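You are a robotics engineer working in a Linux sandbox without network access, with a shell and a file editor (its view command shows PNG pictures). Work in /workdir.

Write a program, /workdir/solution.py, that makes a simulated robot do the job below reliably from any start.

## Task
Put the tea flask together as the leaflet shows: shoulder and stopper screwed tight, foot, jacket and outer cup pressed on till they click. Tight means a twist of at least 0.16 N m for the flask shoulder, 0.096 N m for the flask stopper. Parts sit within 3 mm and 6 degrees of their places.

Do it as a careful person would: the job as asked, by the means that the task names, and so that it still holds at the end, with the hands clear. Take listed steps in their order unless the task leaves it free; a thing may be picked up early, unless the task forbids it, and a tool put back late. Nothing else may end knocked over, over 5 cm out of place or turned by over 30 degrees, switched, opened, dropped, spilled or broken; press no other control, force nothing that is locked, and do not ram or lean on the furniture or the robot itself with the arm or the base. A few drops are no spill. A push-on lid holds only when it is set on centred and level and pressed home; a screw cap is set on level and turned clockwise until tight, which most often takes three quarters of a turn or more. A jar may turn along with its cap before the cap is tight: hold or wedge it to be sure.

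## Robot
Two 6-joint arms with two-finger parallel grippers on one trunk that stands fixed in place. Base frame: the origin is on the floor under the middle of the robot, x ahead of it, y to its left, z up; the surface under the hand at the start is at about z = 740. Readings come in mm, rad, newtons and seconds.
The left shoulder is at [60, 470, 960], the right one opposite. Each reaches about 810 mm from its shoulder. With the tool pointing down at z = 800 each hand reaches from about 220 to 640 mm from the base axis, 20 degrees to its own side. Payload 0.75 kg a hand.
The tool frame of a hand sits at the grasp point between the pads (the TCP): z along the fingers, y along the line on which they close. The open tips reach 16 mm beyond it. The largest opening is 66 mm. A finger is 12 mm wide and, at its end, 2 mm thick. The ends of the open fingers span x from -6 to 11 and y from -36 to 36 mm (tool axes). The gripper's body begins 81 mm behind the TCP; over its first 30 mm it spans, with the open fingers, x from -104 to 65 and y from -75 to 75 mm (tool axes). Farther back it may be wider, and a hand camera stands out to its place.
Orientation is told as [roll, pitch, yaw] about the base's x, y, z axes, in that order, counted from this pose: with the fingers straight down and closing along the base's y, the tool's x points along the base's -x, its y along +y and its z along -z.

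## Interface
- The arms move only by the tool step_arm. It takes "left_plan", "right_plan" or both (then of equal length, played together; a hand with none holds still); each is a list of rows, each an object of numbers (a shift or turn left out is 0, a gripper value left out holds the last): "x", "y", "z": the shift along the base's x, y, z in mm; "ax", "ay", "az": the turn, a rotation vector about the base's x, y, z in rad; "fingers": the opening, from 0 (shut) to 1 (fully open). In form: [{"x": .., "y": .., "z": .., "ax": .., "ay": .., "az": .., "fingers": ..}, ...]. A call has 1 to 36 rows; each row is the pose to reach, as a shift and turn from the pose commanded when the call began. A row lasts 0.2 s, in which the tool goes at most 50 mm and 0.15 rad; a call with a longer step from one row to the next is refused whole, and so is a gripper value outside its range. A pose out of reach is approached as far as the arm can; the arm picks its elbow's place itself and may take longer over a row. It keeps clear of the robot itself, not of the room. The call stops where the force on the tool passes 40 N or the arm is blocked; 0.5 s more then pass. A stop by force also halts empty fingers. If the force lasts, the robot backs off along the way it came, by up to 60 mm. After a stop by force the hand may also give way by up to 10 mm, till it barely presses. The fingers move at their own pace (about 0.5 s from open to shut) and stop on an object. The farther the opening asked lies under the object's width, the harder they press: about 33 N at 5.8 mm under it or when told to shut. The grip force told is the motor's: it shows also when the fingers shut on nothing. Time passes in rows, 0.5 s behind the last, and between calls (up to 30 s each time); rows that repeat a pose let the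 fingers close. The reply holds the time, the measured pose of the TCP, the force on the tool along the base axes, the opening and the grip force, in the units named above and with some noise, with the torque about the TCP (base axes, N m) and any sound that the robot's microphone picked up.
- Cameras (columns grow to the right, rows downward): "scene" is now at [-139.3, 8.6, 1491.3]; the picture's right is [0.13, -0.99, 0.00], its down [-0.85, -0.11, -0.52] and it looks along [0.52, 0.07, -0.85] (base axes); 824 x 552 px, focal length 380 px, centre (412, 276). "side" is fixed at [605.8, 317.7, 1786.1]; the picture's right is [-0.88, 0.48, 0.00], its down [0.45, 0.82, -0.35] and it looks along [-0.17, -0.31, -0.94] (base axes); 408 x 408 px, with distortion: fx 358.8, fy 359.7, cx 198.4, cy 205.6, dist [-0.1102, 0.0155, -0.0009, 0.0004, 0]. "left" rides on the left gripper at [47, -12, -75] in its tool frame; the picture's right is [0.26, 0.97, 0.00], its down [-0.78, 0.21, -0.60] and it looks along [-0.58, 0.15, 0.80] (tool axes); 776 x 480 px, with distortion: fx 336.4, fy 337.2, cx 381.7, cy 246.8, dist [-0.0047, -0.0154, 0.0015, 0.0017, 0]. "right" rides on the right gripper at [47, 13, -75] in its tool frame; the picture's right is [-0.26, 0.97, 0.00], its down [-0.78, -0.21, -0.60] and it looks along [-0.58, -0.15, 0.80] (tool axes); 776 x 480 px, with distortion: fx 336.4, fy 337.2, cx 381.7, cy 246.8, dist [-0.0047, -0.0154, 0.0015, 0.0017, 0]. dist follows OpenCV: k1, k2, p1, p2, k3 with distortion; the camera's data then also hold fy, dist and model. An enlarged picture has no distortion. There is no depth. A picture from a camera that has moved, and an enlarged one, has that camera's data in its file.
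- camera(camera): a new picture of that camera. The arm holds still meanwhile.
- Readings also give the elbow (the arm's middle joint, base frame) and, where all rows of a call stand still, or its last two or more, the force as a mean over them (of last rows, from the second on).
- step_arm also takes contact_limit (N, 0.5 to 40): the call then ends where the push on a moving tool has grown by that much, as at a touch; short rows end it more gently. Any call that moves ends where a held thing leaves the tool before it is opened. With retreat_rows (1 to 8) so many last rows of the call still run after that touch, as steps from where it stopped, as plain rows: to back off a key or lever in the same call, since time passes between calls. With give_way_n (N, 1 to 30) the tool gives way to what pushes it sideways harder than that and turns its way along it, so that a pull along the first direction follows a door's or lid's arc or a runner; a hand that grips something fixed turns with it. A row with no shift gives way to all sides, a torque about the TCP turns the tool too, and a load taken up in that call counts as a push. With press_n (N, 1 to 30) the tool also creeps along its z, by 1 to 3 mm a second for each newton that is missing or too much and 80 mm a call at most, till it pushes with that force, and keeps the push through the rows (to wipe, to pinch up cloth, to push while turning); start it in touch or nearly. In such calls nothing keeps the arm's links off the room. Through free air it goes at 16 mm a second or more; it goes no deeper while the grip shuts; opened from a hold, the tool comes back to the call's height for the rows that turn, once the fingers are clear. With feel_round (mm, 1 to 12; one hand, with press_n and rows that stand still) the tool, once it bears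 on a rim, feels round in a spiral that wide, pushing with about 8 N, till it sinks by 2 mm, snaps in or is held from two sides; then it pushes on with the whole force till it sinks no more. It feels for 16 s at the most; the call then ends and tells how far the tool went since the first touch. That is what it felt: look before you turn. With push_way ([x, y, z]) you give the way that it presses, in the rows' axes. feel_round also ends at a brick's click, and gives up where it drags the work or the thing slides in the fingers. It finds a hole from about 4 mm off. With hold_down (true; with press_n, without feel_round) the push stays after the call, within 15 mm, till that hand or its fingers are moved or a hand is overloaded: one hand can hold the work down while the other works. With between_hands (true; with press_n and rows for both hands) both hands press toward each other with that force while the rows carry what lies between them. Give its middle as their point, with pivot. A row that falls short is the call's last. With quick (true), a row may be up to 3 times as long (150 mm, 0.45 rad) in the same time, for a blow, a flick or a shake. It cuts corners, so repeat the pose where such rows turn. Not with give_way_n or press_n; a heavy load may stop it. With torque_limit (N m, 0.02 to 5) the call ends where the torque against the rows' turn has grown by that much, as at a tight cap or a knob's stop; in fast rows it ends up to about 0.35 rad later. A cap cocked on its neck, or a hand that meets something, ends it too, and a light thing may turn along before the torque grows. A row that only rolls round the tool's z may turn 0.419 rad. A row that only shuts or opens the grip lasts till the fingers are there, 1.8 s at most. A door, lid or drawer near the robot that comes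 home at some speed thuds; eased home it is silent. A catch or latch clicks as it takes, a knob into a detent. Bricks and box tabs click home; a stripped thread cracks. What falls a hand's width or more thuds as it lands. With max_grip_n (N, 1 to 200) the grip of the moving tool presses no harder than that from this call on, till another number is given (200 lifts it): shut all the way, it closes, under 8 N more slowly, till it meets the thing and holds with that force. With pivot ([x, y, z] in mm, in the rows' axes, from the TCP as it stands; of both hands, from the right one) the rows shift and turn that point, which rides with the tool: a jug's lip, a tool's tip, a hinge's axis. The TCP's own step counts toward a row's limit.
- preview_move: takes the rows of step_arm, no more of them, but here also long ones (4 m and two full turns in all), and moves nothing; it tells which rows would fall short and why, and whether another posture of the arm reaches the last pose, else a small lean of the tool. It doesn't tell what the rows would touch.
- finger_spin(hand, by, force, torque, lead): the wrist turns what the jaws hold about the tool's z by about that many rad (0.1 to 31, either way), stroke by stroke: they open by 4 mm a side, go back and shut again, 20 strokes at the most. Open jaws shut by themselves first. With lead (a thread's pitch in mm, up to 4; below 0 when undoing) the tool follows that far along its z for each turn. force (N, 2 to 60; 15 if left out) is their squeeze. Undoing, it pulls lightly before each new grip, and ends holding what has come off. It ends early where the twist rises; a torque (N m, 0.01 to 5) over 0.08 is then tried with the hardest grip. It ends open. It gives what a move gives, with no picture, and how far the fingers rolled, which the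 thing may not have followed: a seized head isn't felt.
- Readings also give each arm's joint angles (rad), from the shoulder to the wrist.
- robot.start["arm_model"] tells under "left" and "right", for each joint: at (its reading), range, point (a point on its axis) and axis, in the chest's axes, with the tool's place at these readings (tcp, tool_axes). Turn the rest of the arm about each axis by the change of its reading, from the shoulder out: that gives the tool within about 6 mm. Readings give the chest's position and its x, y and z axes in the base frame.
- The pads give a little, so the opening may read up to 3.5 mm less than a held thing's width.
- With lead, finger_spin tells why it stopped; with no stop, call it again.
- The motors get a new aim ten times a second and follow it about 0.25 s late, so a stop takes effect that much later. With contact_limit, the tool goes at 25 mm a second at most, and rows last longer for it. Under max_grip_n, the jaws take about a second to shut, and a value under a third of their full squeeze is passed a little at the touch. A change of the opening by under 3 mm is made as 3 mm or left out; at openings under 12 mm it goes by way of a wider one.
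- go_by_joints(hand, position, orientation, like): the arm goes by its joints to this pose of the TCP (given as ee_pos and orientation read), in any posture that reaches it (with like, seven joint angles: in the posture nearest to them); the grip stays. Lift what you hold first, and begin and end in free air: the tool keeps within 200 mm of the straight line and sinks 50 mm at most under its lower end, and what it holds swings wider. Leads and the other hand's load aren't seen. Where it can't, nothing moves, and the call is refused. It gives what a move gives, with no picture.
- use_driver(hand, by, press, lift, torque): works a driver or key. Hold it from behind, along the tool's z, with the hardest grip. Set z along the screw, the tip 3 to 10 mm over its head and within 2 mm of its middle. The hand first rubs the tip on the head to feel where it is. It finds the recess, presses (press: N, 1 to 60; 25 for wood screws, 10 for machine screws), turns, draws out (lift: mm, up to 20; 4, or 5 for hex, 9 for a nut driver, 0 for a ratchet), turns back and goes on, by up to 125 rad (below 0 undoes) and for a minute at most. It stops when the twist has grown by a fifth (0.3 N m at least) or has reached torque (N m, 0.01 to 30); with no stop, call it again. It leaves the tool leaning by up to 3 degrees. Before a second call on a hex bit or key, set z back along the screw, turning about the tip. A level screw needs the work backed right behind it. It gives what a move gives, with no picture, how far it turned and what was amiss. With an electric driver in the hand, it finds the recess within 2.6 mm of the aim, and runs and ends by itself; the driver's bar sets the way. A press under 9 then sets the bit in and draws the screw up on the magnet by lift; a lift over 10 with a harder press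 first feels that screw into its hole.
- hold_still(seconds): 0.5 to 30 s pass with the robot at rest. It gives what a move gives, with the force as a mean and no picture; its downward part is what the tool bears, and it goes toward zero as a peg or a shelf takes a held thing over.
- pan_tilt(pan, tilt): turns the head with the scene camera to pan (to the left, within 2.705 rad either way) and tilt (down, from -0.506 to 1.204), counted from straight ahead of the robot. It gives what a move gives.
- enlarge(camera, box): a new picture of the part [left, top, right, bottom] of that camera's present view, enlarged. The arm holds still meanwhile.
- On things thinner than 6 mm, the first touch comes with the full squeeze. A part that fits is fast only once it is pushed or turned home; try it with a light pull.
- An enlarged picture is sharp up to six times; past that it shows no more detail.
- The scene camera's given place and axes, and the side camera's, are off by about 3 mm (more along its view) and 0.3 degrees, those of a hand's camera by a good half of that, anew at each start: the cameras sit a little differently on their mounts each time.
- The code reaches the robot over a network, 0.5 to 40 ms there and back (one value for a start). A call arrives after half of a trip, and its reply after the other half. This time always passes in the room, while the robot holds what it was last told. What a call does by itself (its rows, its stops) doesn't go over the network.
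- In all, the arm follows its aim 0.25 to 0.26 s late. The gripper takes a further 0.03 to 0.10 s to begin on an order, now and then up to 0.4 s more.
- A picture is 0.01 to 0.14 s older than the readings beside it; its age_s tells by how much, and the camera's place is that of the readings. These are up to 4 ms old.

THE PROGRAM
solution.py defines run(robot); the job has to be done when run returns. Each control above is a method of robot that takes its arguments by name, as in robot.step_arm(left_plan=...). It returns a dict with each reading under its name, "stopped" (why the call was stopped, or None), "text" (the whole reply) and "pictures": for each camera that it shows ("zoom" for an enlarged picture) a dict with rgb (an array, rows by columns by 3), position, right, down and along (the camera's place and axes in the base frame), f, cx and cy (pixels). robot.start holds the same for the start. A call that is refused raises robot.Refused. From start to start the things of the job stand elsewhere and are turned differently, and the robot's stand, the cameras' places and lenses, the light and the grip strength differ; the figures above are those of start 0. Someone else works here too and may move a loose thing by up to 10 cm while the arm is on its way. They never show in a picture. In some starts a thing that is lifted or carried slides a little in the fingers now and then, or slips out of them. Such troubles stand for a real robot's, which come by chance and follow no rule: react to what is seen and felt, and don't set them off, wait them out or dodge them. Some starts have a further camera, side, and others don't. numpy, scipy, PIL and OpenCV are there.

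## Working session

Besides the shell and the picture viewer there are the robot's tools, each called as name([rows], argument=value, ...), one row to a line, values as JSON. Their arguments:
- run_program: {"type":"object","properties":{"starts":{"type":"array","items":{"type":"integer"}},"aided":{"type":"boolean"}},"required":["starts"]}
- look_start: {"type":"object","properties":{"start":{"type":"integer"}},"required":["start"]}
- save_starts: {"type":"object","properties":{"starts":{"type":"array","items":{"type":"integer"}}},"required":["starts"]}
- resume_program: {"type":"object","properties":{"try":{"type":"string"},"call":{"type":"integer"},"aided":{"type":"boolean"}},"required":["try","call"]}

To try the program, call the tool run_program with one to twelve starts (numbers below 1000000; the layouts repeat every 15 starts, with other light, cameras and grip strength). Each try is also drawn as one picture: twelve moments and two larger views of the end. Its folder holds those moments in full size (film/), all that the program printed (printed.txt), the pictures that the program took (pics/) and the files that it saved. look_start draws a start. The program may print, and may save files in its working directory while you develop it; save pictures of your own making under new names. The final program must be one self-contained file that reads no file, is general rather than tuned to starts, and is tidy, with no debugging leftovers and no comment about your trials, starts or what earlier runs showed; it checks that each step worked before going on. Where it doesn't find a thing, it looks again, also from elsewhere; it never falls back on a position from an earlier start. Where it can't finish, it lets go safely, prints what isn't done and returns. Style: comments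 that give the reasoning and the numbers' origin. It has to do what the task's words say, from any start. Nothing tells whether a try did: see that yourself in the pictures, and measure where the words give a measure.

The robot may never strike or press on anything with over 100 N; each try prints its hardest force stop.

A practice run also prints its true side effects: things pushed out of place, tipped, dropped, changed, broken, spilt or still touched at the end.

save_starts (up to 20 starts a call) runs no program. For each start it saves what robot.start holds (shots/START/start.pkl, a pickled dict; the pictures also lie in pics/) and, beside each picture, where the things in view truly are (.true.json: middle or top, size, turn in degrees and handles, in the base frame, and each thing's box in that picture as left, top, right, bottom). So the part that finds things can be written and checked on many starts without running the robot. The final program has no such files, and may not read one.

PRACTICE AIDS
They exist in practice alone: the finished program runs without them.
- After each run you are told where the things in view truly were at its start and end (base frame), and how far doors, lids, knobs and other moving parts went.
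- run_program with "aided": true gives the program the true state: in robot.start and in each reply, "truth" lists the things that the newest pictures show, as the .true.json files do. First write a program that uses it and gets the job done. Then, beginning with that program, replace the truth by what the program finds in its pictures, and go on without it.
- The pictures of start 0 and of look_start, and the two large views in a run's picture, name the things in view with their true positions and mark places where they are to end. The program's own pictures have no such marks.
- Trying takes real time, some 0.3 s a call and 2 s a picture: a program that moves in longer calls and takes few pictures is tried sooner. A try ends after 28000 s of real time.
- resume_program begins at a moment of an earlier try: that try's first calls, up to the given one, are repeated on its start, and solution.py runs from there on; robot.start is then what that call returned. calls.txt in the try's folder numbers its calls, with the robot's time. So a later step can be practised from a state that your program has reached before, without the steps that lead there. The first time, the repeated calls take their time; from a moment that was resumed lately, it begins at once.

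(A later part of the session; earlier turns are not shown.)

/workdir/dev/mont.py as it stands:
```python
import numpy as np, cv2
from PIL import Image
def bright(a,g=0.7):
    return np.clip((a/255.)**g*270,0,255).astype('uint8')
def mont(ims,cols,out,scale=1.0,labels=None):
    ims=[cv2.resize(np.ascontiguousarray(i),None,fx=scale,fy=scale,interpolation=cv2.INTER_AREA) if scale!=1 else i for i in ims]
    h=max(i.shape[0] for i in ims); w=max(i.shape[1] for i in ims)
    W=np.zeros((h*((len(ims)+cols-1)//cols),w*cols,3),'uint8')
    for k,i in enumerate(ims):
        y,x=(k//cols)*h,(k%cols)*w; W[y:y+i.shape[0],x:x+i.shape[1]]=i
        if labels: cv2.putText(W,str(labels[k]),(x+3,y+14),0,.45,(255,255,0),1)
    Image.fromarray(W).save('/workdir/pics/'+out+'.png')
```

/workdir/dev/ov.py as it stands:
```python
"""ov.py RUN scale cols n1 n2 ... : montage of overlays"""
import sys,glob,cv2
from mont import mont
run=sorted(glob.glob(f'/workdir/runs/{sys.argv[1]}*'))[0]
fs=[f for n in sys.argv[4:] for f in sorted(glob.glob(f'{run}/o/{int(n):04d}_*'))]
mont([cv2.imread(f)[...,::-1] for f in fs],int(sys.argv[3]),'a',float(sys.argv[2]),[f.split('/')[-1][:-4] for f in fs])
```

```bash
cd /workdir/dev && cat src/40_arm.py src/10_geom.py; cat hooks.py off.py lg.sh dr.sh
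```

```text
# -------------------------------------------------------------------- arms

# Link lengths and the crank in the upper arm, fitted to the joint and pose readings.
UPPER_ARM, FOREARM, WRIST, CRANK = 305.9, 300.0, 199.7, 0.1965
# The joints' ranges less a margin; the elbow also keeps away from being straight.
LOWEST = np.array([-2.9, -1.7, 0.42, -2.9, -1.72, -2.93])
HIGHEST = np.array([2.9, 1.19, 2.9, 2.9, 2.08, 2.93])
# N mm per rad, from pushing on the table.
STIFFNESS = np.array([255, 255, 255, 120, 120, 120]) * 1000.0
DOWN = np.diag([-1.0, 1.0, -1.0])
OPEN = 66.0
TIP = np.array([4.0, 0.0, 15.0])


def spin(axis, angles):
    return turn(np.multiply.outer(angles, axis))


def difference(A, B):
    """The shift and the turn that take pose A to pose B."""
    return np.r_[B[:3, 3] - A[:3, 3], turn_vector(B[:3, :3] @ A[:3, :3].T)]


def eased(count):
    """Shares of a way, from 0 to 1, for a move that starts and ends slowly."""
    return (1 - np.cos(np.linspace(0, np.pi, int(count) + 2))) / 2


class Arm:
    """One arm. The rows it sends are worked out joint by joint, because each joint stops short
    of its order by a lag that depends on the way it last moved.

    read    the joint angles as read          offset  what the cameras show them to be off by
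    order   the joint angles last ordered     aim     the true angles which that was to give
    held    the part in the fingers           grip    that part's pose in the tool frame
    """

    def __init__(self, robot, name):
        self.robot, self.name = robot, name
        left = name == 'left'
        self.shoulder = np.array([60.0, 470.0 if left else -470.0, 960.0])
        self.signs = np.array([-1, 1, 1, -1, 1, -1]) if left else np.ones(6)
        self.offset, self.errors, self.held, self.grip, self.heard = np.zeros(6), [], None, None, ''
        self.side, self.extra_lag = np.ones(6, int), np.zeros((2, 6))
        self.note(robot.start)
        self.order, self.aim = self.read, self.q

    # ---- kinematics

    def links(self, q):
        """The elbow, the wrist and the tool's axes, for one posture or many."""
        q = np.asarray(q).T
        swing = spin(Z, q[0])
        elbow = self.shoulder + UPPER_ARM * (swing @ spin(Y, q[1] + CRANK))[..., 2]
        fore = swing @ spin(Y, q[1] + q[2])
        return elbow, elbow + FOREARM * fore[..., 2], fore @ spin(Z, q[3]) @ spin(Y, q[4]) @ spin(Z, q[5])

    def tool(self, q):
        _, wrist, R = self.links(q)
        return pose(wrist + WRIST * R[:, 2], R)

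    def jacobian(self, q):
        elbow, wrist, R = self.links(q)
        across, fore = level(q[0] + np.pi / 2), unit(wrist - elbow)
        axes = np.array([Z, across, across, fore, turn(q[3] * fore) @ across, R[:, 2]])
        points = np.array([self.shoulder, self.shoulder, elbow, wrist, wrist, wrist])
        return np.c_[np.cross(axes, wrist + WRIST * R[:, 2] - points), axes].T

    def posture(self, T):
        """Joint angles for a pose, with the forearm rolled least; None if out of reach."""
        reach = T[:3, 3] - WRIST * T[:3, 2] - self.shoulder
        span = norm(reach)
        if not 50 < span < UPPER_ARM + FOREARM:
            return None
        slope = np.arctan2(norm(reach[:2]), reach[2])
        upper = slope - np.arccos((UPPER_ARM ** 2 + span ** 2 - FOREARM ** 2) / (2 * UPPER_ARM * span))
        fore = slope + np.arccos((FOREARM ** 2 + span ** 2 - UPPER_ARM ** 2) / (2 * FOREARM * span))
        M = (spin(Z, bearing(reach)) @ spin(Y, fore)).T @ T[:3, :3]
        s = 1 if M[0, 2] > 0 else -1
        q = np.array([bearing(reach), upper - CRANK, fore - upper + CRANK, np.arctan2(s * M[1, 2], s * M[0, 2]),
                      s * np.arccos(np.clip(M[2, 2], -1, 1)), np.arctan2(s * M[2, 1], -s * M[2, 0])])
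        return q if ((q > LOWEST) & (q < HIGHEST)).all() else None

    def solve(self, T, near, free_yaw=False, damping=6.0):
        """Joint angles near the given ones that put the tool at T. The damping keeps a straight
        wrist from whirling; so does leaving the turn about the vertical free, where it is."""
        weights, q = np.array([1, 1, 1, 150, 150, 15 if free_yaw else 150]), near
        for _ in range(4):
            J = np.r_[self.jacobian(q) * weights[:, None], damping * np.eye(6)]
            q = q + np.linalg.lstsq(J, np.r_[difference(self.tool(q), T) * weights, damping * (near - q)], None)[0]
        return q

    # ---- state

    @property
    def q(self):
        return self.read + self.offset

    @property
    def T(self):
        return self.tool(self.q)

    def note(self, reply):
        name = self.name
        angles = Rotation.from_euler('xyz', reply[name + '_orientation'])
        self.read_pose = pose(reply[name + '_ee_pos'], angles.as_matrix() @ DOWN)
        self.read = self.solve(self.read_pose, self.signs * np.delete(reply[name + '_joint angles'], 2), damping=50)
        self.force = np.array(reply.get(name + '_mean force', reply[name + '_ft_force']))
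        self.moment = np.array(reply[name + '_moment'])
        self.opening = reply[name + '_opening']
        self.heard += reply['text']
        if self.held:
            self.held.T = self.T @ self.grip

    def learn(self, T):
        """Takes T as the tool's true pose."""
        change = self.solve(T, self.q, damping=20) - self.q
        self.offset, self.aim = self.offset + change, self.aim + change

    def remember(self):
        """Notes what the tool is now off by: its shift, and its turn as seen from the wrist."""
        error = difference(self.tool(self.read), self.T)
        self.errors.append(np.r_[error[:3], error[3:] @ self.links(np.r_[self.read[:5], 0])[2]])

    def expect(self, q):
        """The joints' offsets hold for one posture alone, whereas the tool's error stays much the
        same from place to place. So the offsets for a new posture are taken from that."""
        error, T = np.median(self.errors or [np.zeros(6)], 0), self.tool(q)
        R = turn(self.links(np.r_[q[:5], 0])[2] @ error[3:]) @ T[:3, :3]
        change = self.solve(pose(T[:3, 3] + error[:3], R), q, damping=40) - q - self.offset
        self.offset, self.aim = self.offset + change, self.aim + change

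    def lag(self, q):
        """Reading less order at rest, for the side each joint last moved to. Measured by moving
        to and fro; the shoulder's friction grows with the load on it."""
        _, wrist, R = self.links(q)
        lever = norm((wrist + WRIST / 2 * R[:, 2] - self.shoulder)[:2])
        rising = np.array([-0.17, 0.17, 0.05, -0.1, -0.13, -0.05])
        falling = np.array([0.13, 0.55 + 0.0042 * lever, 0.85, 0.13, 0.33, 0.3])
        return np.where(self.side, rising, falling) * DEG + self.extra_lag[self.side, np.arange(6)]

    # ---- moves

    def send(self, orders, fingers=None, **options):
        """Plays joint orders as rows, split to keep within a row's 50 mm and 0.15 rad."""
        poses, last = [], self.order
        for order in orders:
            step = difference(self.tool(last), self.tool(order))
            count = int(max(norm(step[:3]) / 42, norm(step[3:]) / 0.125, np.abs(order - last).max() / 0.14)) + 1
            poses += list(np.linspace(last, order, count + 1)[1:])
            last = order
        poses += [last] * 2
        while poses:
            count = 36 if np.abs(np.array(poses[:36]) - self.order).sum(1).max() < 2.8 else 18
            batch, poses = poses[:count], poses[count:]
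            rows = [dict(zip(('x', 'y', 'z', 'ax', 'ay', 'az'), difference(self.tool(self.order), self.tool(order)).tolist()))
                    for order in batch]
            if fingers is not None:
                rows[0]['fingers'] = float(np.clip(fingers / OPEN, 0, 1))
            reply = self.robot.step_arm(**{self.name + '_plan': rows}, **options)
            self.note(reply)
            self.order = batch[-1]
            if reply['stopped']:
                self.order, self.aim = self.read, self.q
                if self.held and 'left the tool' in reply['stopped']:
                    self.held.T, self.held.fallen, self.held = None, True, None
                raise Trouble(f"the {self.name} arm was stopped: {reply['stopped']}")

    def follow(self, path, touching=False):
        """Goes through the postures, the first being the present aim. Where the hand may be
        touching something, the place at which it ends up says nothing of the lag."""
        path = np.asarray(path)
        was = self.side, self.q  #dbg
        moving, steps, orders = np.ptp(path, axis=0) > 0.03 * DEG, np.diff(path, axis=0), []
        for q, step in zip(path, np.r_[steps[:1], steps]):
            self.side = np.where(moving & (step != 0), step > 0, self.side).astype(int)
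            orders.append(q - self.offset - self.lag(q))
        self.send(orders)
        self.aim = path[-1]
        trace(self, was, path, touching)  #dbg
        if not touching:
            slot = self.side, np.arange(6)
            self.extra_lag[slot] = np.clip(self.extra_lag[slot] + 0.3 * (self.q - self.aim), -DEG, DEG)
            self.aim = self.q

    def swing(self, postures):
        """Joint-space moves through the postures."""
        path = [self.aim]
        for q in postures:
            travel = max(np.abs(q - path[-1]).max() / 0.085, norm(difference(self.tool(path[-1]), self.tool(q))[:3]) / 25)
            path += list(path[-1] + eased(travel + 1)[1:, None] * (q - path[-1]))
        self.follow(path)

    def slide(self, T, touching=False, pace=8.0, free_yaw=False):
        """A straight move of about pace mm a row."""
        start, path = self.tool(self.aim), [self.aim]
        way = difference(start, T)
        for share in eased(max(norm(way[:3]), 150 * norm(way[3:])) / pace)[1:]:
            path.append(self.solve(pose(start[:3, 3] + share * way[:3], turn(share * way[3:]) @ start[:3, :3]),
                                   path[-1], free_yaw))
        self.follow(path, touching)

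    def home_in(self, T, point, tolerances, free_yaw=False):
        """A move ends about 1 mm off, by chance. This one is made again till the readings put
        that point of the tool within the tolerances, along the base axes, of its place."""
        for _ in range(5):
            self.slide(T, free_yaw=free_yaw)
            if norm((carried(self.T, point) - carried(T, point)) / tolerances) < 1:
                break

    def bear(self, T, push):
        """Stays at T and pushes straight down with about that many N: each joint is ordered on
        by as much as winds its spring up to the torque for that force."""
        self.aim = self.solve(T, self.aim, free_yaw=True)
        order = self.aim - self.offset - self.lag(self.aim) - push * self.jacobian(self.aim)[2] / STIFFNESS
        self.send(np.linspace(self.order, order, 4)[1:])

    def fingers(self, opening, squeeze=200):
        self.send([self.order] * 4, opening, max_grip_n=squeeze)

    def settle(self, q):
        """Orders a posture outright, in free air, so that the order is known again."""
        self.side, self.extra_lag = (q > self.q).astype(int), np.zeros((2, 6))
        self.order = q - self.offset - self.lag(q)
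        T = self.tool(self.order)
        self.note(self.robot.go_by_joints(
            hand=self.name, position=T[:3, 3].tolist(), like=np.insert(self.signs * self.order, 2, 0).tolist(),
            orientation=Rotation.from_matrix(T[:3, :3] @ DOWN).as_euler('xyz').tolist()))
        self.aim = self.q

"""Put the tea flask together."""
import collections
import functools
import itertools

import cv2
import numpy as np
from scipy.spatial import cKDTree
from scipy.spatial.transform import Rotation

# ---------------------------------------------------------------- geometry
# Lengths are in mm, angles in rad, poses are 4 x 4 matrices in the base frame.

TABLE = 740.0
X, Y, Z = np.eye(3)
DEG = np.pi / 180
norm, inv = np.linalg.norm, np.linalg.inv


class Trouble(Exception):
    """A step did not go as it should; it may be tried again."""


def unit(v):
    return np.asarray(v, float) / norm(v)


def turn(vector):
    return Rotation.from_rotvec(vector).as_matrix()


def turn_vector(R):
    return Rotation.from_matrix(R).as_rotvec()


def turn_onto(a, b):
    """The smallest turn that takes the unit vector a to b."""
    axis = np.cross(a, b)
    if norm(axis) < 1e-9:
        return np.eye(3) if a @ b > 0 else turn(np.pi * unit(np.cross(a, [.6, .8, .1])))
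    return turn(unit(axis) * np.arctan2(norm(axis), a @ b))


def angle_between(a, b):
    return np.arctan2(norm(np.cross(a, b)), a @ b)


def pose(place=(0, 0, 0), R=np.eye(3)):
    T = np.eye(4)
    T[:3, :3], T[:3, 3] = R, place
    return T


def shifted(T, by):
    return pose(T[:3, 3] + by, T[:3, :3])


def backed(T, by):
    """The tool's pose drawn back along its fingers."""
    return shifted(T, -by * T[:3, 2])


def turned(T, R, about):
    return pose(about + R @ (T[:3, 3] - about), R @ T[:3, :3])


def carried(T, points):
    return np.asarray(points, float) @ T[:3, :3].T + T[:3, 3]


def tool_axes(heading, lean=0.0):
    """Fingers down, then leant forward along the heading; the camera is at the rear."""
    return turn(heading * Z) @ turn((np.pi - lean) * Y)


def bearing(v):
    return np.arctan2(v[1], v[0])


def level(angle):
    return np.array([np.cos(angle), np.sin(angle), 0.0])

import os, pickle, sys, time, re
sys.path.insert(0, '/workdir/dev')
import dbg as _dbg
np.set_printoptions(precision=2, suppress=True, linewidth=250, floatmode='fixed')
OFFLINE = False; CALLS = [0]; LAST = {}; T0 = time.time(); SEEN = {}
class Spy:
    def __init__(self, robot):
        self.r, self.start, self.Refused = robot, robot.start, robot.Refused
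        for t in robot.start.get('truth', []): SEEN[t['name']] = t
        if not OFFLINE: pickle.dump(dict(robot.start, pictures={}), open('start.pkl', 'wb'))
    def __getattr__(self, name):
        def call(**kw):
            CALLS[0] += 1
            reply = getattr(self.r, name)(**kw)
            for t in reply.get('truth', []): SEEN[t['name']] = t
            if not OFFLINE:
                slim = dict(reply, pictures={k: dict(p, rgb=cv2.imencode('.png', p['rgb'], [16, 1])[1]) for k, p in reply.get('pictures', {}).items() if name in ('camera', 'enlarge')})
                with open('replies.pkl', 'ab') as f: pickle.dump((CALLS[0], name, kw, slim), f)
            LAST['t'] = reply.get('t', LAST.get('t'))
            s = sounds(reply.get('text', ''))
            if s or reply.get('stopped'): log('  !!', name, s, reply.get('stopped'))
            return reply
        return call
def sounds(text):
    return [l for l in text.split('\n') if l and not re.match(r'(t:|left_|right_|chest|head pan|left joints|right joints|stops so far|stopped in|taken|enlarged|[0-9.]+ times)', l) and 'picture' not in l]
def log(*a):
    print(CALLS[0], *[f'{x:.2f}' if isinstance(x, (float, np.floating)) else x for x in a], flush=True, file=sys.stdout if OFFLINE else open('log.txt', 'a'))
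def show(tag, views, bodies, others=()):
    os.makedirs('o', exist_ok=True)
    ims = [_dbg.overlay(v, bodies, others) for v in views]
    ims = [np.pad(i, ((0, max(552 - i.shape[0], 0)), (0, 0), (0, 0))) for i in ims]
    cv2.imwrite(f"o/{CALLS[0]:04d}_{tag.replace(' ', '_')}.jpg", np.hstack(ims)[..., ::-1], [1, 88])
def keep_overview(v):
    if not OFFLINE: pickle.dump(dict(rgb=v.rgb, f=v.f, cx=v.origin[0] + .5, cy=v.origin[1] + .5, position=v.T[:3, 3], right=v.T[:3, 0], down=v.T[:3, 1], along=v.T[:3, 2], truth=SEEN), open(f'overview{CALLS[0]}.pkl', 'wb'))
def checkpoint(job, tag):
    b = job.bench
    S = dict(arms=[{k: (v.name if k == 'held' and v else v) for k, v in a.__dict__.items() if k != 'robot'} for a in job.arms],
             parts={p.name: p.T for p in b.parts}, built=[p.name for p in b.built], lumps=[carried(l.T, l.half * np.array([(1, 1, 0), (1, -1, 0), (-1, 1, 0), (-1, -1, 0)])) for l in b.lumps],
             walls=None if b.walls is None else b.walls.data, eyes=(job.eyes.lenses, job.eyes.mounts), chosen=b.chosen, calls=CALLS[0], watching=job.watching)
    if not OFFLINE: pickle.dump(S, open(f"ck_{tag.replace(' ', '_')}.pkl", 'wb'))
    log('==== checkpoint', tag, f"sim {LAST.get('t')} real {time.time() - T0:.0f} cpu {time.process_time():.0f}")
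def restore(job):
    if not RESUME: return False
    S = pickle.load(open(RESUME, 'rb')); b = job.bench
    for a, d in zip(job.arms, S['arms']):
        a.__dict__.update(d); a.held = a.held and b[a.held]
    for p in b.parts: p.T = S['parts'][p.name]
    b.built = [b[n] for n in S['built']]
    for p in b.built: p.T[2, 3] = TABLE + p.seat
    pass; b.lumps = [Lump(l, 25) for l in S['lumps']]; b.walls = None if S['walls'] is None else cKDTree(S['walls'])
    job.eyes = Eyes.__new__(Eyes); job.eyes.robot, job.eyes.arms = job.robot, job.arms; job.eyes.lenses, job.eyes.mounts = S['eyes']
    b.chosen = S.get('chosen'); CALLS[0] = S['calls']; job.watching = S['watching']
    return True
def true(part):
    t = SEEN.get(_dbg.TRUE[part.name])
    return "" if not t else f"TRUE {t['centre']} size {t['size']} tilt {t['tilt']} yaw {t['yaw']} z {t['foot_top_z']}"
def trace(arm, was, path, touching):
    if OFFLINE: return
    with open('trace.pkl', 'ab') as f: pickle.dump(dict(call=CALLS[0], arm=arm.name, side0=was[0], side=arm.side, q0=was[1], aim0=path[0], aim=path[-1], q=arm.q, lag=arm.read - arm.order, touching=touching, n=len(path)), f)
STATS = []
"""Offline: the program's globals with a job restored from a checkpoint."""
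import glob, pickle, subprocess
from load import load
G=load(); G.update(EXP=None,RESUME=None,STOP_AFTER=None,SITE=(390,120)); exec(open('/workdir/dev/hooks.py').read(),G); G['OFFLINE']=True; globals().update(G); import dbg
class Fake:
    Refused=Exception
    def __init__(s,n=0): s.start=pickle.load(open(f'/workdir/shots/{n}/start.pkl','rb'))
def job_at(run,tag):
    G['RESUME']=glob.glob(f'/workdir/runs/{run}*/ck_{tag}.pkl')[0]
    return Job(Fake())
def traces(run):
    out=[]
    with open(glob.glob(f'/workdir/runs/{run}*/trace.pkl')[0],'rb') as f:
        while True:
            try: out.append(pickle.load(f))
            except EOFError: return out
def replies(run):
    out={}
    with open(glob.glob(f'/workdir/runs/{run}*/replies.pkl')[0],'rb') as f:
        while True:
            try: r=pickle.load(f); out[r[0]]=r[1:]
            except EOFError: return out
def unpack(reply):
    return dict(reply,pictures={k:dict(p,rgb=cv2.imdecode(p['rgb'],1)) for k,p in reply['pictures'].items()})
class End(BaseException): pass
class Replay:
    """Gives back the recorded replies; stops where the program asks for something else."""
    class Refused(Exception): pass
    def __init__(s,run,stop=1e9):
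        s.rec=replies(run); s.stop=stop; d=glob.glob(f'/workdir/runs/{run}*')[0]
        s.start=pickle.load(open(d+'/start.pkl' if os.path.exists(d+'/start.pkl') else '/workdir/shots/0/start.pkl','rb'))
    def __getattr__(s,name):
        def call(**kw):
            n=G['CALLS'][0]
            if n>s.stop or n not in s.rec or s.rec[n][0]!=name: raise End(f'{n} {name} vs {s.rec.get(n,[None])[0]}')
            return unpack(s.rec[n][2])
        return call
def replay(run,ck=None,stop=1e9):
    """ck: (run, tag) of the checkpoint to begin at"""
    G['RESUME']=ck and glob.glob(f'/workdir/runs/{ck[0]}*/ck_{ck[1]}.pkl')[0]; G['CALLS'][0]=0
    os.makedirs('/workdir/runs/999_replay',exist_ok=True); os.chdir('/workdir/runs/999_replay'); subprocess.run('rm -rf o',shell=True)
    try: G['run'](Replay(run,stop))
    except End as e: print('END',e)
#!/bin/bash
# lg.sh RUN FROM TO PATTERN [width]
awk -v a=$2 -v b=$3 '$1+0>=a && $1+0<=b' /workdir/runs/$1/log.txt | grep -E "$4" | sed -E 's/size \[[^]]*\]//; s/\.0([],])/\1/g; s/\[ +/[/g; s/ +/ /g' | cut -c1-${5:-130}
#!/bin/bash
export OMP_NUM_THREADS=1 OPENBLAS_NUM_THREADS=1
a=();b=();i=0; for n in "$@"; do if ((i++%2)); then a+=($n); else b+=($n); fi; done
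python3 dry.py "${a[@]}" > /tmp/d1.txt & python3 dry.py "${b[@]}" > /tmp/d2.txt; wait; sort -n /tmp/d1.txt /tmp/d2.txt | cut -c1-330
```

```bash
cd /workdir/dev && cat src/55_eyes.py; ./lg.sh 027_start10 140 275 "checkpoint|sight|miss|TROUBLE|!!|ferry|gripped" 170
```

```text
# ----------------------------------------------------------------- cameras

# The ranges of x and y in which things are looked for.
AREA = (200, 860), (-450, 760)


class Eyes:
    """Takes enlarged pictures, which have no distortion. The scene camera, once aimed, stays
    still and sets the frame in which everything else is measured."""

    def __init__(self, robot, arms):
        self.robot, self.arms, self.lenses, self.mounts = robot, arms, {}, {}
        for arm in arms:
            self.lenses[arm.name] = robot.camera(camera=arm.name)['pictures'][arm.name]
            self.mounts[arm.name] = inv(arm.read_pose) @ camera_pose(self.lenses[arm.name])
        self.aim_head(np.array([470.0, 150.0, TABLE + 40]))

    def aim_head(self, point):
        sight = point - self.robot.camera(camera='scene')['pictures']['scene']['position']
        self.robot.pan_tilt(pan=float(bearing(sight)), tilt=float(np.arctan2(-sight[2], norm(sight[:2]))))
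        self.robot.hold_still(seconds=1)
        self.lenses['scene'] = self.robot.camera(camera='scene')['pictures']['scene']

    def enlarge(self, name, T, middle, size):
        """A picture that is size mm high at the point, and has it in the middle if it can."""
        lens = self.lenses[name]
        frame = np.array(lens['rgb'].shape[1::-1])
        seen = carried(inv(T), middle)
        half = frame / 2 * np.clip(size * lens['f'] / max(seen[2], 1) / frame[1], 1 / 6, 0.96)
        centre = np.clip([lens['cx'], lens['cy']] + lens['f'] * seen[:2] / max(seen[2], 1), half, frame - half)
        box = np.r_[centre - half, centre + half].round().astype(int).tolist()
        return self.robot.enlarge(camera=name, box=box)['pictures']['zoom']

    @staticmethod
    def blockers(arms):
        """The pieces of the robot that may be in the way of a look."""
        bodies = [Body([Slab(TABLE, (0, DECK_FRONT + 5), (-700, 700), DECK_TOP)], pose())]
        for arm in arms:
            elbow, wrist, _ = arm.links(arm.q)
            bodies.append(Body(hand_slabs(arm.opening), arm.T))
            for a, b, radius in ((wrist, elbow, 45), (elbow, arm.shoulder, 70)):
                link = Lathe([(0, -radius), (radius, -radius), (radius, 340), (0, 340)])
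                bodies.append(Body([link], pose(a, turn_onto(Z, unit(b - a)))))
        return bodies

    def from_head(self, middle, size):
        view = View(self.enlarge('scene', camera_pose(self.lenses['scene']), middle, size))
        view.blockers = self.blockers(self.arms)
        return view

    def overview(self):
        """The part of the table that the arms reach, in tiles enlarged 3.5 times and joined."""
        lens, zoom = self.lenses['scene'], 3.5
        frame = np.array(lens['rgb'].shape[1::-1])
        corners = View(lens).project(list(itertools.product(AREA[0], AREA[1], (TABLE, TABLE + 60))))[0]
        low, high = corners.min(0).clip(0), corners.max(0).clip(None, frame)
        centre, tile = zoom * ([lens['cx'], lens['cy']] - low), frame / zoom
        whole = np.zeros((*(zoom * (high - low)).astype(int)[::-1], 3), 'uint8')
        starts = [np.linspace(a, b - size, int((b - a) / (size - 6)) + 1) for a, b, size in zip(low, high, tile)]
        for start in itertools.product(*starts):
            box = np.r_[start, start + tile].round().astype(int).tolist()
            piece = self.robot.enlarge(camera='scene', box=box)['pictures']['zoom']
            scale = zoom * lens['f'] / piece['f']
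            place = np.c_[scale * np.eye(2), centre - 0.5 - scale * (np.array([piece['cx'], piece['cy']]) - 0.5)]
            cv2.warpAffine(piece['rgb'], place, whole.shape[1::-1], whole, borderMode=cv2.BORDER_TRANSPARENT)
        view = View(dict(lens, rgb=whole, f=zoom * lens['f'], cx=centre[0], cy=centre[1]))
        view.blockers = self.blockers(self.arms)
        return view

    def from_hand(self, arm, middle, size, shift=0.0, twist=0.0):
        mount = self.mounts[arm.name]
        T = arm.T @ mount
        view = View(self.enlarge(arm.name, T, middle, size), T, shift, twist, Body(hand_slabs(arm.opening)[:4], inv(mount)))
        view.blockers = self.blockers([other for other in self.arms if other is not arm])
        return view

    def learn(self, arm, view):
        arm.learn(view.T @ inv(self.mounts[arm.name]))

    def calibrate(self, arm):
        """A hand's camera sits a millimetre or two off its given place: its own fingers show how."""
        view = self.from_hand(arm, carried(arm.T, TIP), 500, 2.0, 0.003)
        view.hand, view.blockers = None, []
        fingers = Body([finger_edges(arm.opening)], arm.T, middle=TIP)
        support = search([view], [fingers], [], [(fingers, view, sideways(view, 5))])
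        show('calibrate', [view], [fingers])  #dbg
        log('calibrate', view.offset()[:3], support)  #dbg
        if support > 0.55:
            self.mounts[arm.name] = inv(arm.T) @ view.T

142 sight left liner [7.54 -6.32 21.07] [-0.83 -1.56 -2.07] support 0.78
142 miss 60.98 [11.22 -1.18 -21.63] 2.49
144 sight left liner [-1.56 0.77 -2.65] [-0.01 -0.27 0.29] support 0.81
144 miss 60.98 [-1.08 0.62 0.92] 0.44
144 miss 31.98 [-1.08 0.62 -28.08] 0.44
147 sight left liner [-1.55 1.78 -5.70] [0.18 -0.20 0.21] support 0.73
147 miss 31.98 [-1.20 -0.54 6.14] 0.26
149 sight left liner [-0.31 -0.35 0.52] [-0.06 0.20 -0.25] support 0.74
149 miss 31.98 [0.54 0.96 -0.88] 0.09
149 miss 0 [0.54 0.96 -32.86] 0.09
155 sight left liner [-3.12 1.37 -4.31] [0.03 -0.37 0.41] support 0.66
155 miss 0 [-0.22 1.07 -6.02] 1.04
159 !! step_arm [] stopped in row 4 (left hand): the force on the tool passed its limit at 40 N (the readings are from after the stop); the commanded pose is now the meas
159 TROUBLE liner the left arm was stopped: stopped in row 4 (left hand): the force on the tool passed its limit at 40 N (the readings are from after the stop); the comma
171 ==== checkpoint liner sim 262.5 real 300 cpu 48
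176 sight left liner [9.45 -4.78 14.81] [-0.32 -0.15 -1.01] support 0.66
176 miss 60.98 [15.22 -0.11 -16.60] 1.35
178 sight left liner [1.18 -1.57 2.32] [-0.38 -0.18 -0.88] support 0.78
178 miss 60.98 [3.39 1.53 -3.50] 0.77
178 miss 31.98 [3.39 1.53 -32.50] 0.77
180 sight left liner [-2.70 1.66 -3.93] [0.13 -0.43 0.19] support 0.72
180 miss 31.98 [-0.77 -0.13 4.54] 0.74
185 sight left liner [-1.07 -0.01 0.08] [-0.07 -0.20 -0.07] support 0.72
185 miss 31.98 [-1.21 0.82 -0.32] 0.21
185 miss 0 [-1.21 0.82 -32.30] 0.21
187 !! step_arm [] stopped in row 5 (left hand): the force on the tool passed its limit at 40 N (the readings are from after the stop); the commanded pose is now the meas
187 TROUBLE liner the left arm was stopped: stopped in row 5 (left hand): the force on the tool passed its limit at 40 N (the readings are from after the stop); the comma
199 ==== checkpoint liner sim 321.7 real 357 cpu 66
204 sight left liner [10.46 -4.27 11.74] [-0.17 0.79 -0.65] support 0.64
204 miss 60.98 [12.60 -0.35 -12.62] 0.50
206 sight left liner [1.87 -2.12 5.40] [-0.36 -0.13 -1.10] support 0.77
206 miss 60.98 [5.80 -0.25 -6.71] 1.16
206 miss 31.98 [5.80 -0.25 -35.71] 1.16
208 sight left liner [-2.46 1.01 -4.17] [-0.07 -0.66 0.07] support 0.71
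208 miss 31.98 [-0.53 -0.40 3.53] 0.87
210 sight left liner [-2.30 0.13 0.53] [-0.12 -0.57 -0.20] support 0.74
210 miss 31.98 [-0.41 0.05 1.04] 0.82
210 miss 0 [-0.41 0.05 -30.94] 0.82
215 !! step_arm [] stopped in row 5 (left hand): the force on the tool passed its limit at 48 N (the readings are from after the stop); the commanded pose is now the meas
215 TROUBLE liner the left arm was stopped: stopped in row 5 (left hand): the force on the tool passed its limit at 48 N (the readings are from after the stop); the comma
227 ==== checkpoint liner sim 381.1 real 411 cpu 86
232 sight left liner [12.76 -4.05 10.45] [0.07 1.48 -0.19] support 0.62
232 miss 60.98 [13.55 -0.24 -11.81] 0.76
234 sight left liner [1.80 -1.90 3.90] [-0.32 0.19 -0.76] support 0.68
234 miss 60.98 [3.32 0.10 -5.54] 0.45
234 miss 31.98 [3.32 0.10 -34.54] 0.45
236 sight left liner [-4.08 0.04 -1.85] [-0.37 -0.96 -0.91] support 0.72
236 miss 31.98 [-1.56 0.94 1.01] 1.04
236 miss 0 [-1.56 0.94 -30.97] 1.04
240 !! step_arm [] stopped in row 4 (left hand): the force on the tool passed its limit at 40 N (the readings are from after the stop); the commanded pose is now the meas
240 TROUBLE liner the left arm was stopped: stopped in row 4 (left hand): the force on the tool passed its limit at 40 N (the readings are from after the stop); the comma
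252 ==== checkpoint liner sim 438.7 real 467 cpu 105
257 sight left liner [8.76 -4.26 13.26] [-0.25 0.03 -0.75] support 0.65
257 miss 60.98 [13.15 -0.35 -13.42] 0.92
259 sight left liner [1.92 -2.11 4.14] [-0.44 -0.34 -0.95] support 0.77
259 miss 60.98 [3.57 1.67 -4.19] 1.03
259 miss 31.98 [3.57 1.67 -33.19] 1.03
261 sight left liner [-3.06 1.78 -4.05] [0.12 -0.63 0.10] support 0.73
261 miss 31.98 [-2.76 -0.45 4.46] 0.26
263 sight left liner [-1.43 -0.09 0.48] [-0.12 -0.44 -0.04] support 0.75
263 miss 31.98 [-0.68 0.04 0.13] 0.63
263 miss 0 [-0.68 0.04 -31.85] 0.63
267 !! step_arm [] stopped in row 5 (left hand): the force on the tool passed its limit at 40 N (the readings are from after the stop); the commanded pose is now the meas
267 TROUBLE liner the left arm was stopped: stopped in row 5 (left hand): the force on the tool passed its limit at 40 N (the readings are from after the stop); the comma
```

```bash
cd /workdir/dev && python3 ov.py 027_start10 0.5 2 142 149 155 171 ; ls /workdir/runs/027_start10/o | awk -F_ '$1>=130 && $1<=300' | tr '\n' ' '; ./lg.sh 027_start10 275 320 "checkpoint|sight|miss|TROUBLE|!!|ferry|gripped|found" 170; ./lg.sh 027_start10 0 275 "found (liner|str)|ferry" 200
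```

```text
0130_inspect_cushion.jpg 0134_inspect_cushion.jpg 0142_sight_liner.jpg 0144_sight_liner.jpg 0147_sight_liner.jpg 0149_sight_liner.jpg 0155_sight_liner.jpg 0171_survey.jpg 0176_sight_liner.jpg 0178_sight_liner.jpg 0180_sight_liner.jpg 0185_sight_liner.jpg 0199_survey.jpg 0204_sight_liner.jpg 0206_sight_liner.jpg 0208_sight_liner.jpg 0210_sight_liner.jpg 0227_survey.jpg 0232_sight_liner.jpg 0234_sight_liner.jpg 0236_sight_liner.jpg 0252_survey.jpg 0257_sight_liner.jpg 0259_sight_liner.jpg 0261_sight_liner.jpg 0263_sight_liner.jpg 0279_survey.jpg 0284_sight_liner.jpg 0286_sight_liner.jpg 0290_sight_liner.jpg 0293_held_liner.jpg 0300_inspect_liner.jpg 279 ==== checkpoint liner sim 498.2 real 528 cpu 125
284 sight left liner [-1.67 -2.73 -3.01] [-1.09 1.03 -2.25] support 0.87
284 miss 60.98 [1.51 4.80 0.80] 1.28
284 miss 31.98 [1.51 4.80 -28.20] 1.28
286 sight left liner [-0.41 -0.35 0.22] [-0.13 -0.19 -0.10] support 0.87
286 miss 31.98 [1.73 0.78 -0.28] 0.35
286 miss 0 [1.73 0.78 -32.26] 0.35
290 sight left liner [0.87 -0.00 -0.95] [0.06 0.42 -0.05] support 0.90
290 miss 0 [-0.13 -0.45 1.35] 0.47
291 gripped liner 44.90 46.60
18 found liner (array([462.49, 380.87, 762.73]), array([-0.99, 0.14, 0.01])) TRUE [464, 382, 764] tilt 90 yaw -98.0 z [740, 787]
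18 found strainer (array([552.64, 326.46, 767.00]), array([0.00, 0.00, 1.00])) TRUE [555, 328, 767] tilt 0 yaw 129.0 z [740, 794]
19 ferry boot left lean 0.00 [437.67 184.62 746.50] -> [380.00 140.00 740.00]
```

View /workdir/pics/a.png

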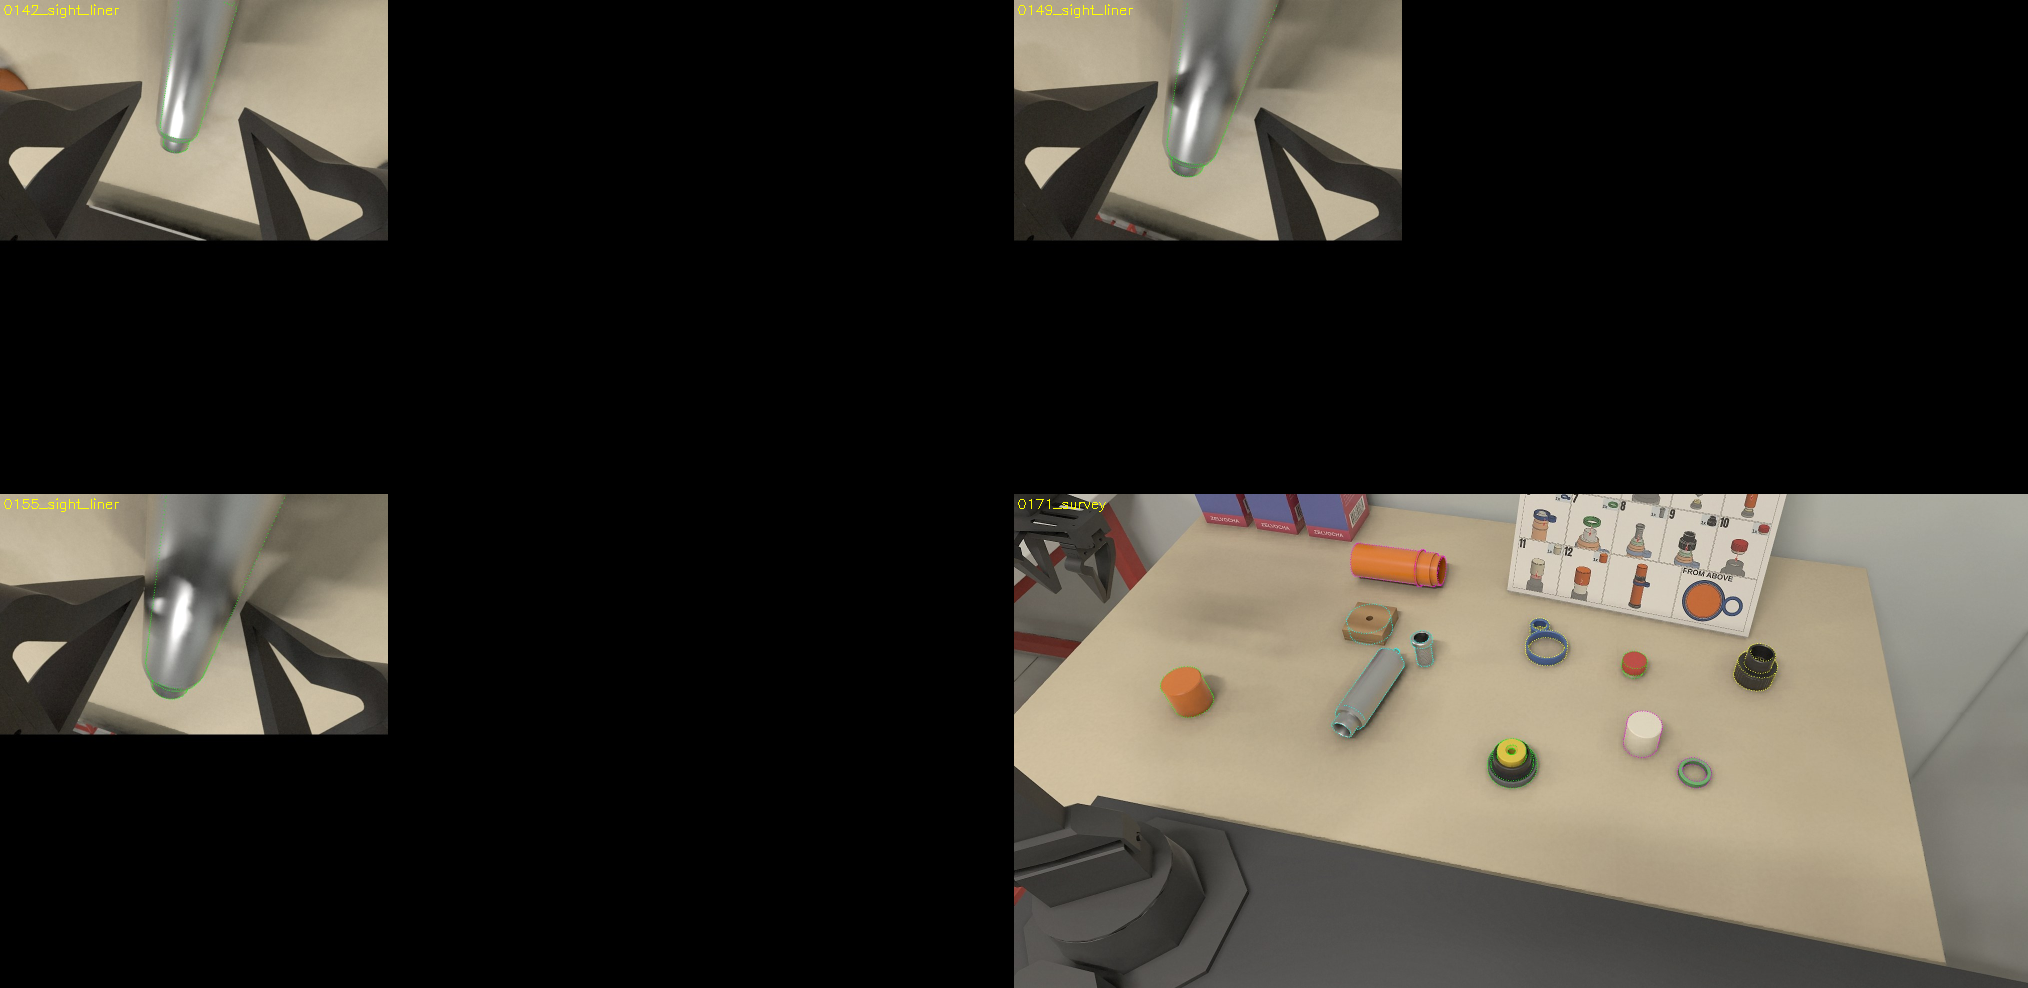

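```bash
cd /workdir/dev && python3 ov.py 027_start10 1.0 2 142 149 155 284 ; cat src/30_vision.py
```

```text
# ------------------------------------------------------------------ vision


class Unknown:
    """A pose to be fitted. It stays near its first value by the given spreads: of its middle
    (mm) and of its turn about it (rad), along the base axes. A spread of 0 holds it fixed."""

    def __init__(self, T, shift=0.0, twist=0.0, middle=(0, 0, 0)):
        self.T, self.first, self.middle = T, T, np.array(middle, float)
        self.spread = np.r_[np.broadcast_to(shift, 3), np.broadcast_to(twist, 3)] + 1e-5

    @property
    def centre(self):
        return carried(self.T, self.middle)

    def offset(self):
        return np.r_[self.centre - carried(self.first, self.middle),
                     turn_vector(self.T[:3, :3] @ self.first[:3, :3].T)]

    def nudge(self, by):
        self.T = shifted(turned(self.T, turn(by[3:]), self.centre), by[:3])


class Body(Unknown):
    """Shapes that move as one."""

    def __init__(self, shapes, T, shift=0.0, twist=0.0, middle=(0, 0, 0)):
        super().__init__(T, shift, twist, middle)
        self.shapes = shapes

    def hides(self, points, eye):
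        back = inv(self.T)
        points, eye = carried(back, points), carried(back, eye)
        hidden = np.zeros(len(points), bool)
        for shape in self.shapes:
            hidden[~hidden] = shape.hides(points[~hidden], eye)
        return hidden


def camera_pose(picture):
    axes = np.array([picture['right'], picture['down'], picture['along']], float).T
    return pose(picture['position'], Rotation.from_matrix(axes).as_matrix())


class View(Unknown):
    """A picture without distortion and the pose of its camera. A hand's camera carries that
    hand along: a body whose pose is given in the camera's frame."""

    def __init__(self, picture, T=None, shift=0.0, twist=0.0, hand=None):
        super().__init__(camera_pose(picture) if T is None else T, shift, twist)
        self.hand, self.blockers = hand, []
        self.rgb, self.f = picture['rgb'], picture['f']
        self.size = np.array(self.rgb.shape[1::-1])
        self.origin = np.array([picture['cx'], picture['cy']]) - 0.5
        # The root evens out the contrast of edges between dark and between light things.
        self.image = 20 * np.sqrt(cv2.GaussianBlur(self.rgb.astype('f4'), (0, 0), 0.8) + 8)
        self.edge_maps = None

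    def project(self, points):
        """Pixels and depths."""
        C = carried(inv(self.T), points)
        return self.origin + self.f * C[..., :2] / np.maximum(C[..., 2:], 1), C[..., 2]

    def rays(self, pixels):
        pixels = np.atleast_2d(pixels)
        return np.c_[(pixels - self.origin) / self.f, np.ones(len(pixels))] @ self.T[:3, :3].T

    def pulls(self, points, directions):
        """How far each point's pixel goes along its direction as the point moves."""
        pixels, depths = self.project(points)
        inward = ((pixels - self.origin) * directions).sum(1)
        return np.c_[self.f * directions, -inward] / depths[:, None] @ self.T[:3, :3].T

    def edges_of(self, body, others=(), spacing=5):
        """The body's edges that should show: points, pixels, unit normals, outline or not."""
        eye = self.T[:3, 3]
        step = spacing * max(self.project(body.centre)[1], 40) / self.f
        parts = [shape.edges(carried(inv(body.T), eye), step) for shape in body.shapes]
        P, tangents, normals, outline = map(np.concatenate, zip(*parts))
        P, R = carried(body.T, P), body.T[:3, :3]
        pixels, depths = self.project(P)
        keep = (depths > 15) & (pixels > 4).all(1) & (pixels < self.size - 5).all(1)
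        lifted = P + 0.08 * normals @ R.T
        blockers = [body] + [other for other in [*others, *self.blockers] if other is not body]
        if self.hand:
            blockers.append(Body(self.hand.shapes, self.T @ self.hand.T))
        for blocker in blockers:
            keep[keep] = ~blocker.hides(lifted[keep], eye)
        along = self.project(P[keep] + 0.1 * tangents[keep] @ R.T)[0] - pixels[keep]
        across = along[:, ::-1] * [1, -1] / (norm(along, axis=1, keepdims=True) + 1e-12)
        return P[keep], pixels[keep], across, outline[keep]

    def match(self, pixels, across, blur):
        """The distance from each pixel to the picture's edges across it, averaged over the
        four strongest by strength and nearness (within about blur pixels), and a weight."""
        steps = np.arange(-int(3 * blur) - 3, int(3 * blur) + 4.)
        strip = 0
        for aside in (-2, 0, 2):
            grid = ((pixels + aside * across[:, ::-1] * [1, -1])[:, None]
                    + steps[:, None] * across[:, None]).astype('f4')
            strip = strip + cv2.remap(self.image, grid, None, cv2.INTER_LINEAR,
                                      borderMode=cv2.BORDER_REPLICATE) / 3
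        slope = norm(strip[:, 2:] - strip[:, :-2], axis=2) / 2
        a, b, c = slope[:, :-2], slope[:, 1:-1], slope[:, 2:]
        peaks = np.where((b >= a) & (b > c), b, 0)
        best = np.argsort(-peaks, 1)[:, :4]
        where = np.take_along_axis(steps[2:-2] + (a - c) / 2 / np.minimum(a - 2 * b + c, -1e-6), best, 1)
        strength = np.take_along_axis(peaks, best, 1)
        # Grain gives slopes of 1 to 2, the faintest true edges about 5.
        weights = strength ** 3 / (strength ** 3 + 4.5 ** 3) * np.exp(-0.5 * (where / blur) ** 2)
        total = weights.sum(1)
        return (weights * where).sum(1) / (total + 1e-12), total / (total + 0.15)

    def likeness(self, body, others, moves):
        """How well (0 to 1) the body's outline lies on the picture's edges after each of the
        moves (in pixels), or None if too little of it shows. Works at half size, with the
        edges sorted into 8 directions."""
        _, pixels, across, outline = self.edges_of(body, others, 8)
        if outline.sum() < 10:
            return None
        if self.edge_maps is None:
            small = cv2.resize(self.image, None, fx=.5, fy=.5, interpolation=cv2.INTER_AREA)
            gx, gy = cv2.Sobel(small, -1, 1, 0) / 8, cv2.Sobel(small, -1, 0, 1) / 8
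            slopes = [norm(gx * np.float32(np.cos(a)) + gy * np.float32(np.sin(a)), axis=2)
                      for a in np.arange(8) * np.pi / 8]
            clear = [np.maximum(slopes[k] - slopes[k - 4] - 1, 0) for k in range(8)]
            self.edge_maps = [cv2.GaussianBlur(cv2.dilate(c / (c + 5), np.ones((3, 3))), (0, 0), 1.2)
                              for c in clear]
        moves = np.round(moves / 2).astype(int).clip(-200, 200)
        span = np.abs(moves).max()
        maps = [np.pad(m, span, constant_values=0.2) for m in self.edge_maps]
        total = np.zeros((2 * span + 1, 2 * span + 1), 'f4')
        directions = np.round(bearing(across[outline].T) * 8 / np.pi).astype(int) % 8
        for (u, v), k in zip((pixels[outline] / 2).astype(int), directions):
            total += maps[k][v:v + 2 * span + 1, u:u + 2 * span + 1]
        return total[moves[:, 1] + span, moves[:, 0] + span] / outline.sum()

    def support(self, body, others=()):
        """The share of the body's visible outline that lies on edges, and its number of points."""
        _, pixels, across, outline = self.edges_of(body, others)
        if outline.sum() < 10:
            return 0.0, 0
        return float(self.match(pixels[outline], across[outline], 1.0)[1].mean() / 0.86), int(outline.sum())


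def adjust(unknowns, sightings):
    """One Gauss-Newton step. A sighting is a view, a body, points of the body, directions in
    the picture, how far the points should go along them, and weights."""
    slots = {id(u): slice(6 * i, 6 * i + 6) for i, u in enumerate(unknowns)}
    firmness = np.concatenate([u.spread for u in unknowns]) ** -2.0
    H, g = np.diag(firmness), -firmness * np.concatenate([u.offset() for u in unknowns])
    for view, body, points, directions, misses, weights in sightings:
        pulls, J = view.pulls(points, directions), np.zeros((len(points), len(g)))
        for unknown, sign in ((body, 1), (view, -1)):
            if id(unknown) in slots:
                J[:, slots[id(unknown)]] = sign * np.c_[pulls, np.cross(points - unknown.centre, pulls)]
        H += J.T @ (J * weights[:, None])
        g += J.T @ (weights * misses)
    step = np.linalg.solve(H, g)
    for unknown in unknowns:
        unknown.nudge(step[slots[id(unknown)]])


def fit(views, bodies, blockers=(), blurs=(6, 4, 3, 2, 1.4, 1, 1)):
    """Lays the bodies' edges on the pictures', matching them ever more narrowly."""
    for blur in blurs:
        sightings = []
        for view, body in itertools.product(views, bodies):
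            points, pixels, across, outline = view.edges_of(body, [*bodies, *blockers])
            if len(points) >= 5:
                misses, weights = view.match(pixels, across, blur)
                sightings.append((view, body, points, across, misses,
                                  weights * np.where(outline, 1, 0.4) / (2 * blur) ** 2))
        adjust([*views, *bodies], sightings)


def likely_shifts(views, body, others, reaches):
    """The shifts, at most three, that lay the body best on the pictures. The reaches are
    vectors that say how far it may be off, either way."""
    steps = [np.linspace(-1, 1, 2 * int(norm(reach) / (0.5 * len(reaches))) + 1) for reach in reaches]
    shares = np.stack(np.meshgrid(*steps), -1).reshape(-1, len(reaches))
    shifts, scores, moves = shares @ reaches, [], []
    for view in views:
        move = view.project(body.centre + shifts)[0] - view.project(body.centre)[0]
        score = view.likeness(body, others, move)
        if score is not None:
            scores, moves = scores + [score], moves + [move]
    if not scores:
        return [np.zeros(3)]
    score, moves, found = np.mean(scores, 0) - 0.04 * (shares ** 2).sum(1), np.hstack(moves), []
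    worth_trying = score.max() - 0.15
    while len(found) < 3 and score.max() > worth_trying:
        best = score.argmax()
        found.append(shifts[best])
        score[norm(moves - moves[best], axis=1) < 11] = -1
    return found


def try_places(views, bodies, others, steps):
    """Fits from each likely place of the steps in turn, and keeps the best support."""
    everything = [*bodies, *others]
    if not steps:
        fit(views, bodies, others)
        supports = np.array([view.support(body, everything) for view in views for body in bodies])
        return np.average(supports[:, 0], weights=np.sqrt(supports[:, 1]) + 1e-9)
    (body, stray, reaches), unknowns = steps[0], [*views, *bodies]
    looked_at, start, outcomes = views if stray is body else [stray], [u.T for u in unknowns], []
    for shift in likely_shifts(looked_at, body, everything, reaches):
        if stray is body:
            body.T = shifted(body.T, shift)
        else:
            move = stray.project(body.centre + shift)[0] - stray.project(body.centre)[0]
            adjust([stray], [(stray, body, np.tile(body.centre, (2, 1)), np.eye(2), move, np.ones(2))])
        if steps[1:]:
            fit(looked_at, [body], everything, (6, 4, 2))
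        outcomes.append((try_places(views, bodies, others, steps[1:]), [u.T for u in unknowns]))
        for unknown, T in zip(unknowns, start):
            unknown.T = T
        if outcomes[-1][0] > 0.9:
            break
    support, poses = max(outcomes, key=lambda outcome: outcome[0])
    for unknown, T in zip(unknowns, poses):
        unknown.T = T
    return support


def search(views, bodies, others, steps):
    """A fit from afar; gives its support. Each step names a body, what is out of place (the body
    or a view), and by how much it may be. Thin parts have edges side by side, and a fit may
    settle on the wrong ones, so a doubtful fit is shaken and made again."""
    support, dice = try_places(views, bodies, others, steps), np.random.default_rng(0)
    for _ in range(8):
        if not 0.35 < support < 0.88:
            break
        best = [(unknown, unknown.T) for unknown in [*views, *bodies]]
        for body, stray, _ in steps:
            if stray is body:
                body.nudge(0.3 * body.spread * dice.normal(size=6))
            else:
                pixel = stray.project(body.centre)[0]
                stray.nudge(0.6 * stray.spread * dice.normal(size=6))
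                back = turn_onto(unit(stray.rays(pixel)[0]), unit(body.centre - stray.centre))
                stray.T = turned(stray.T, back, stray.centre)
        shaken = try_places(views, bodies, others, [])
        if shaken > support + 0.02:
            support = shaken
        else:
            for unknown, T in best:
                unknown.T = T
    return support


def sideways(view, reach):
    return reach * view.T[:3, :2].T


def on_table(reach):
    return reach * np.array([X, Y])
```

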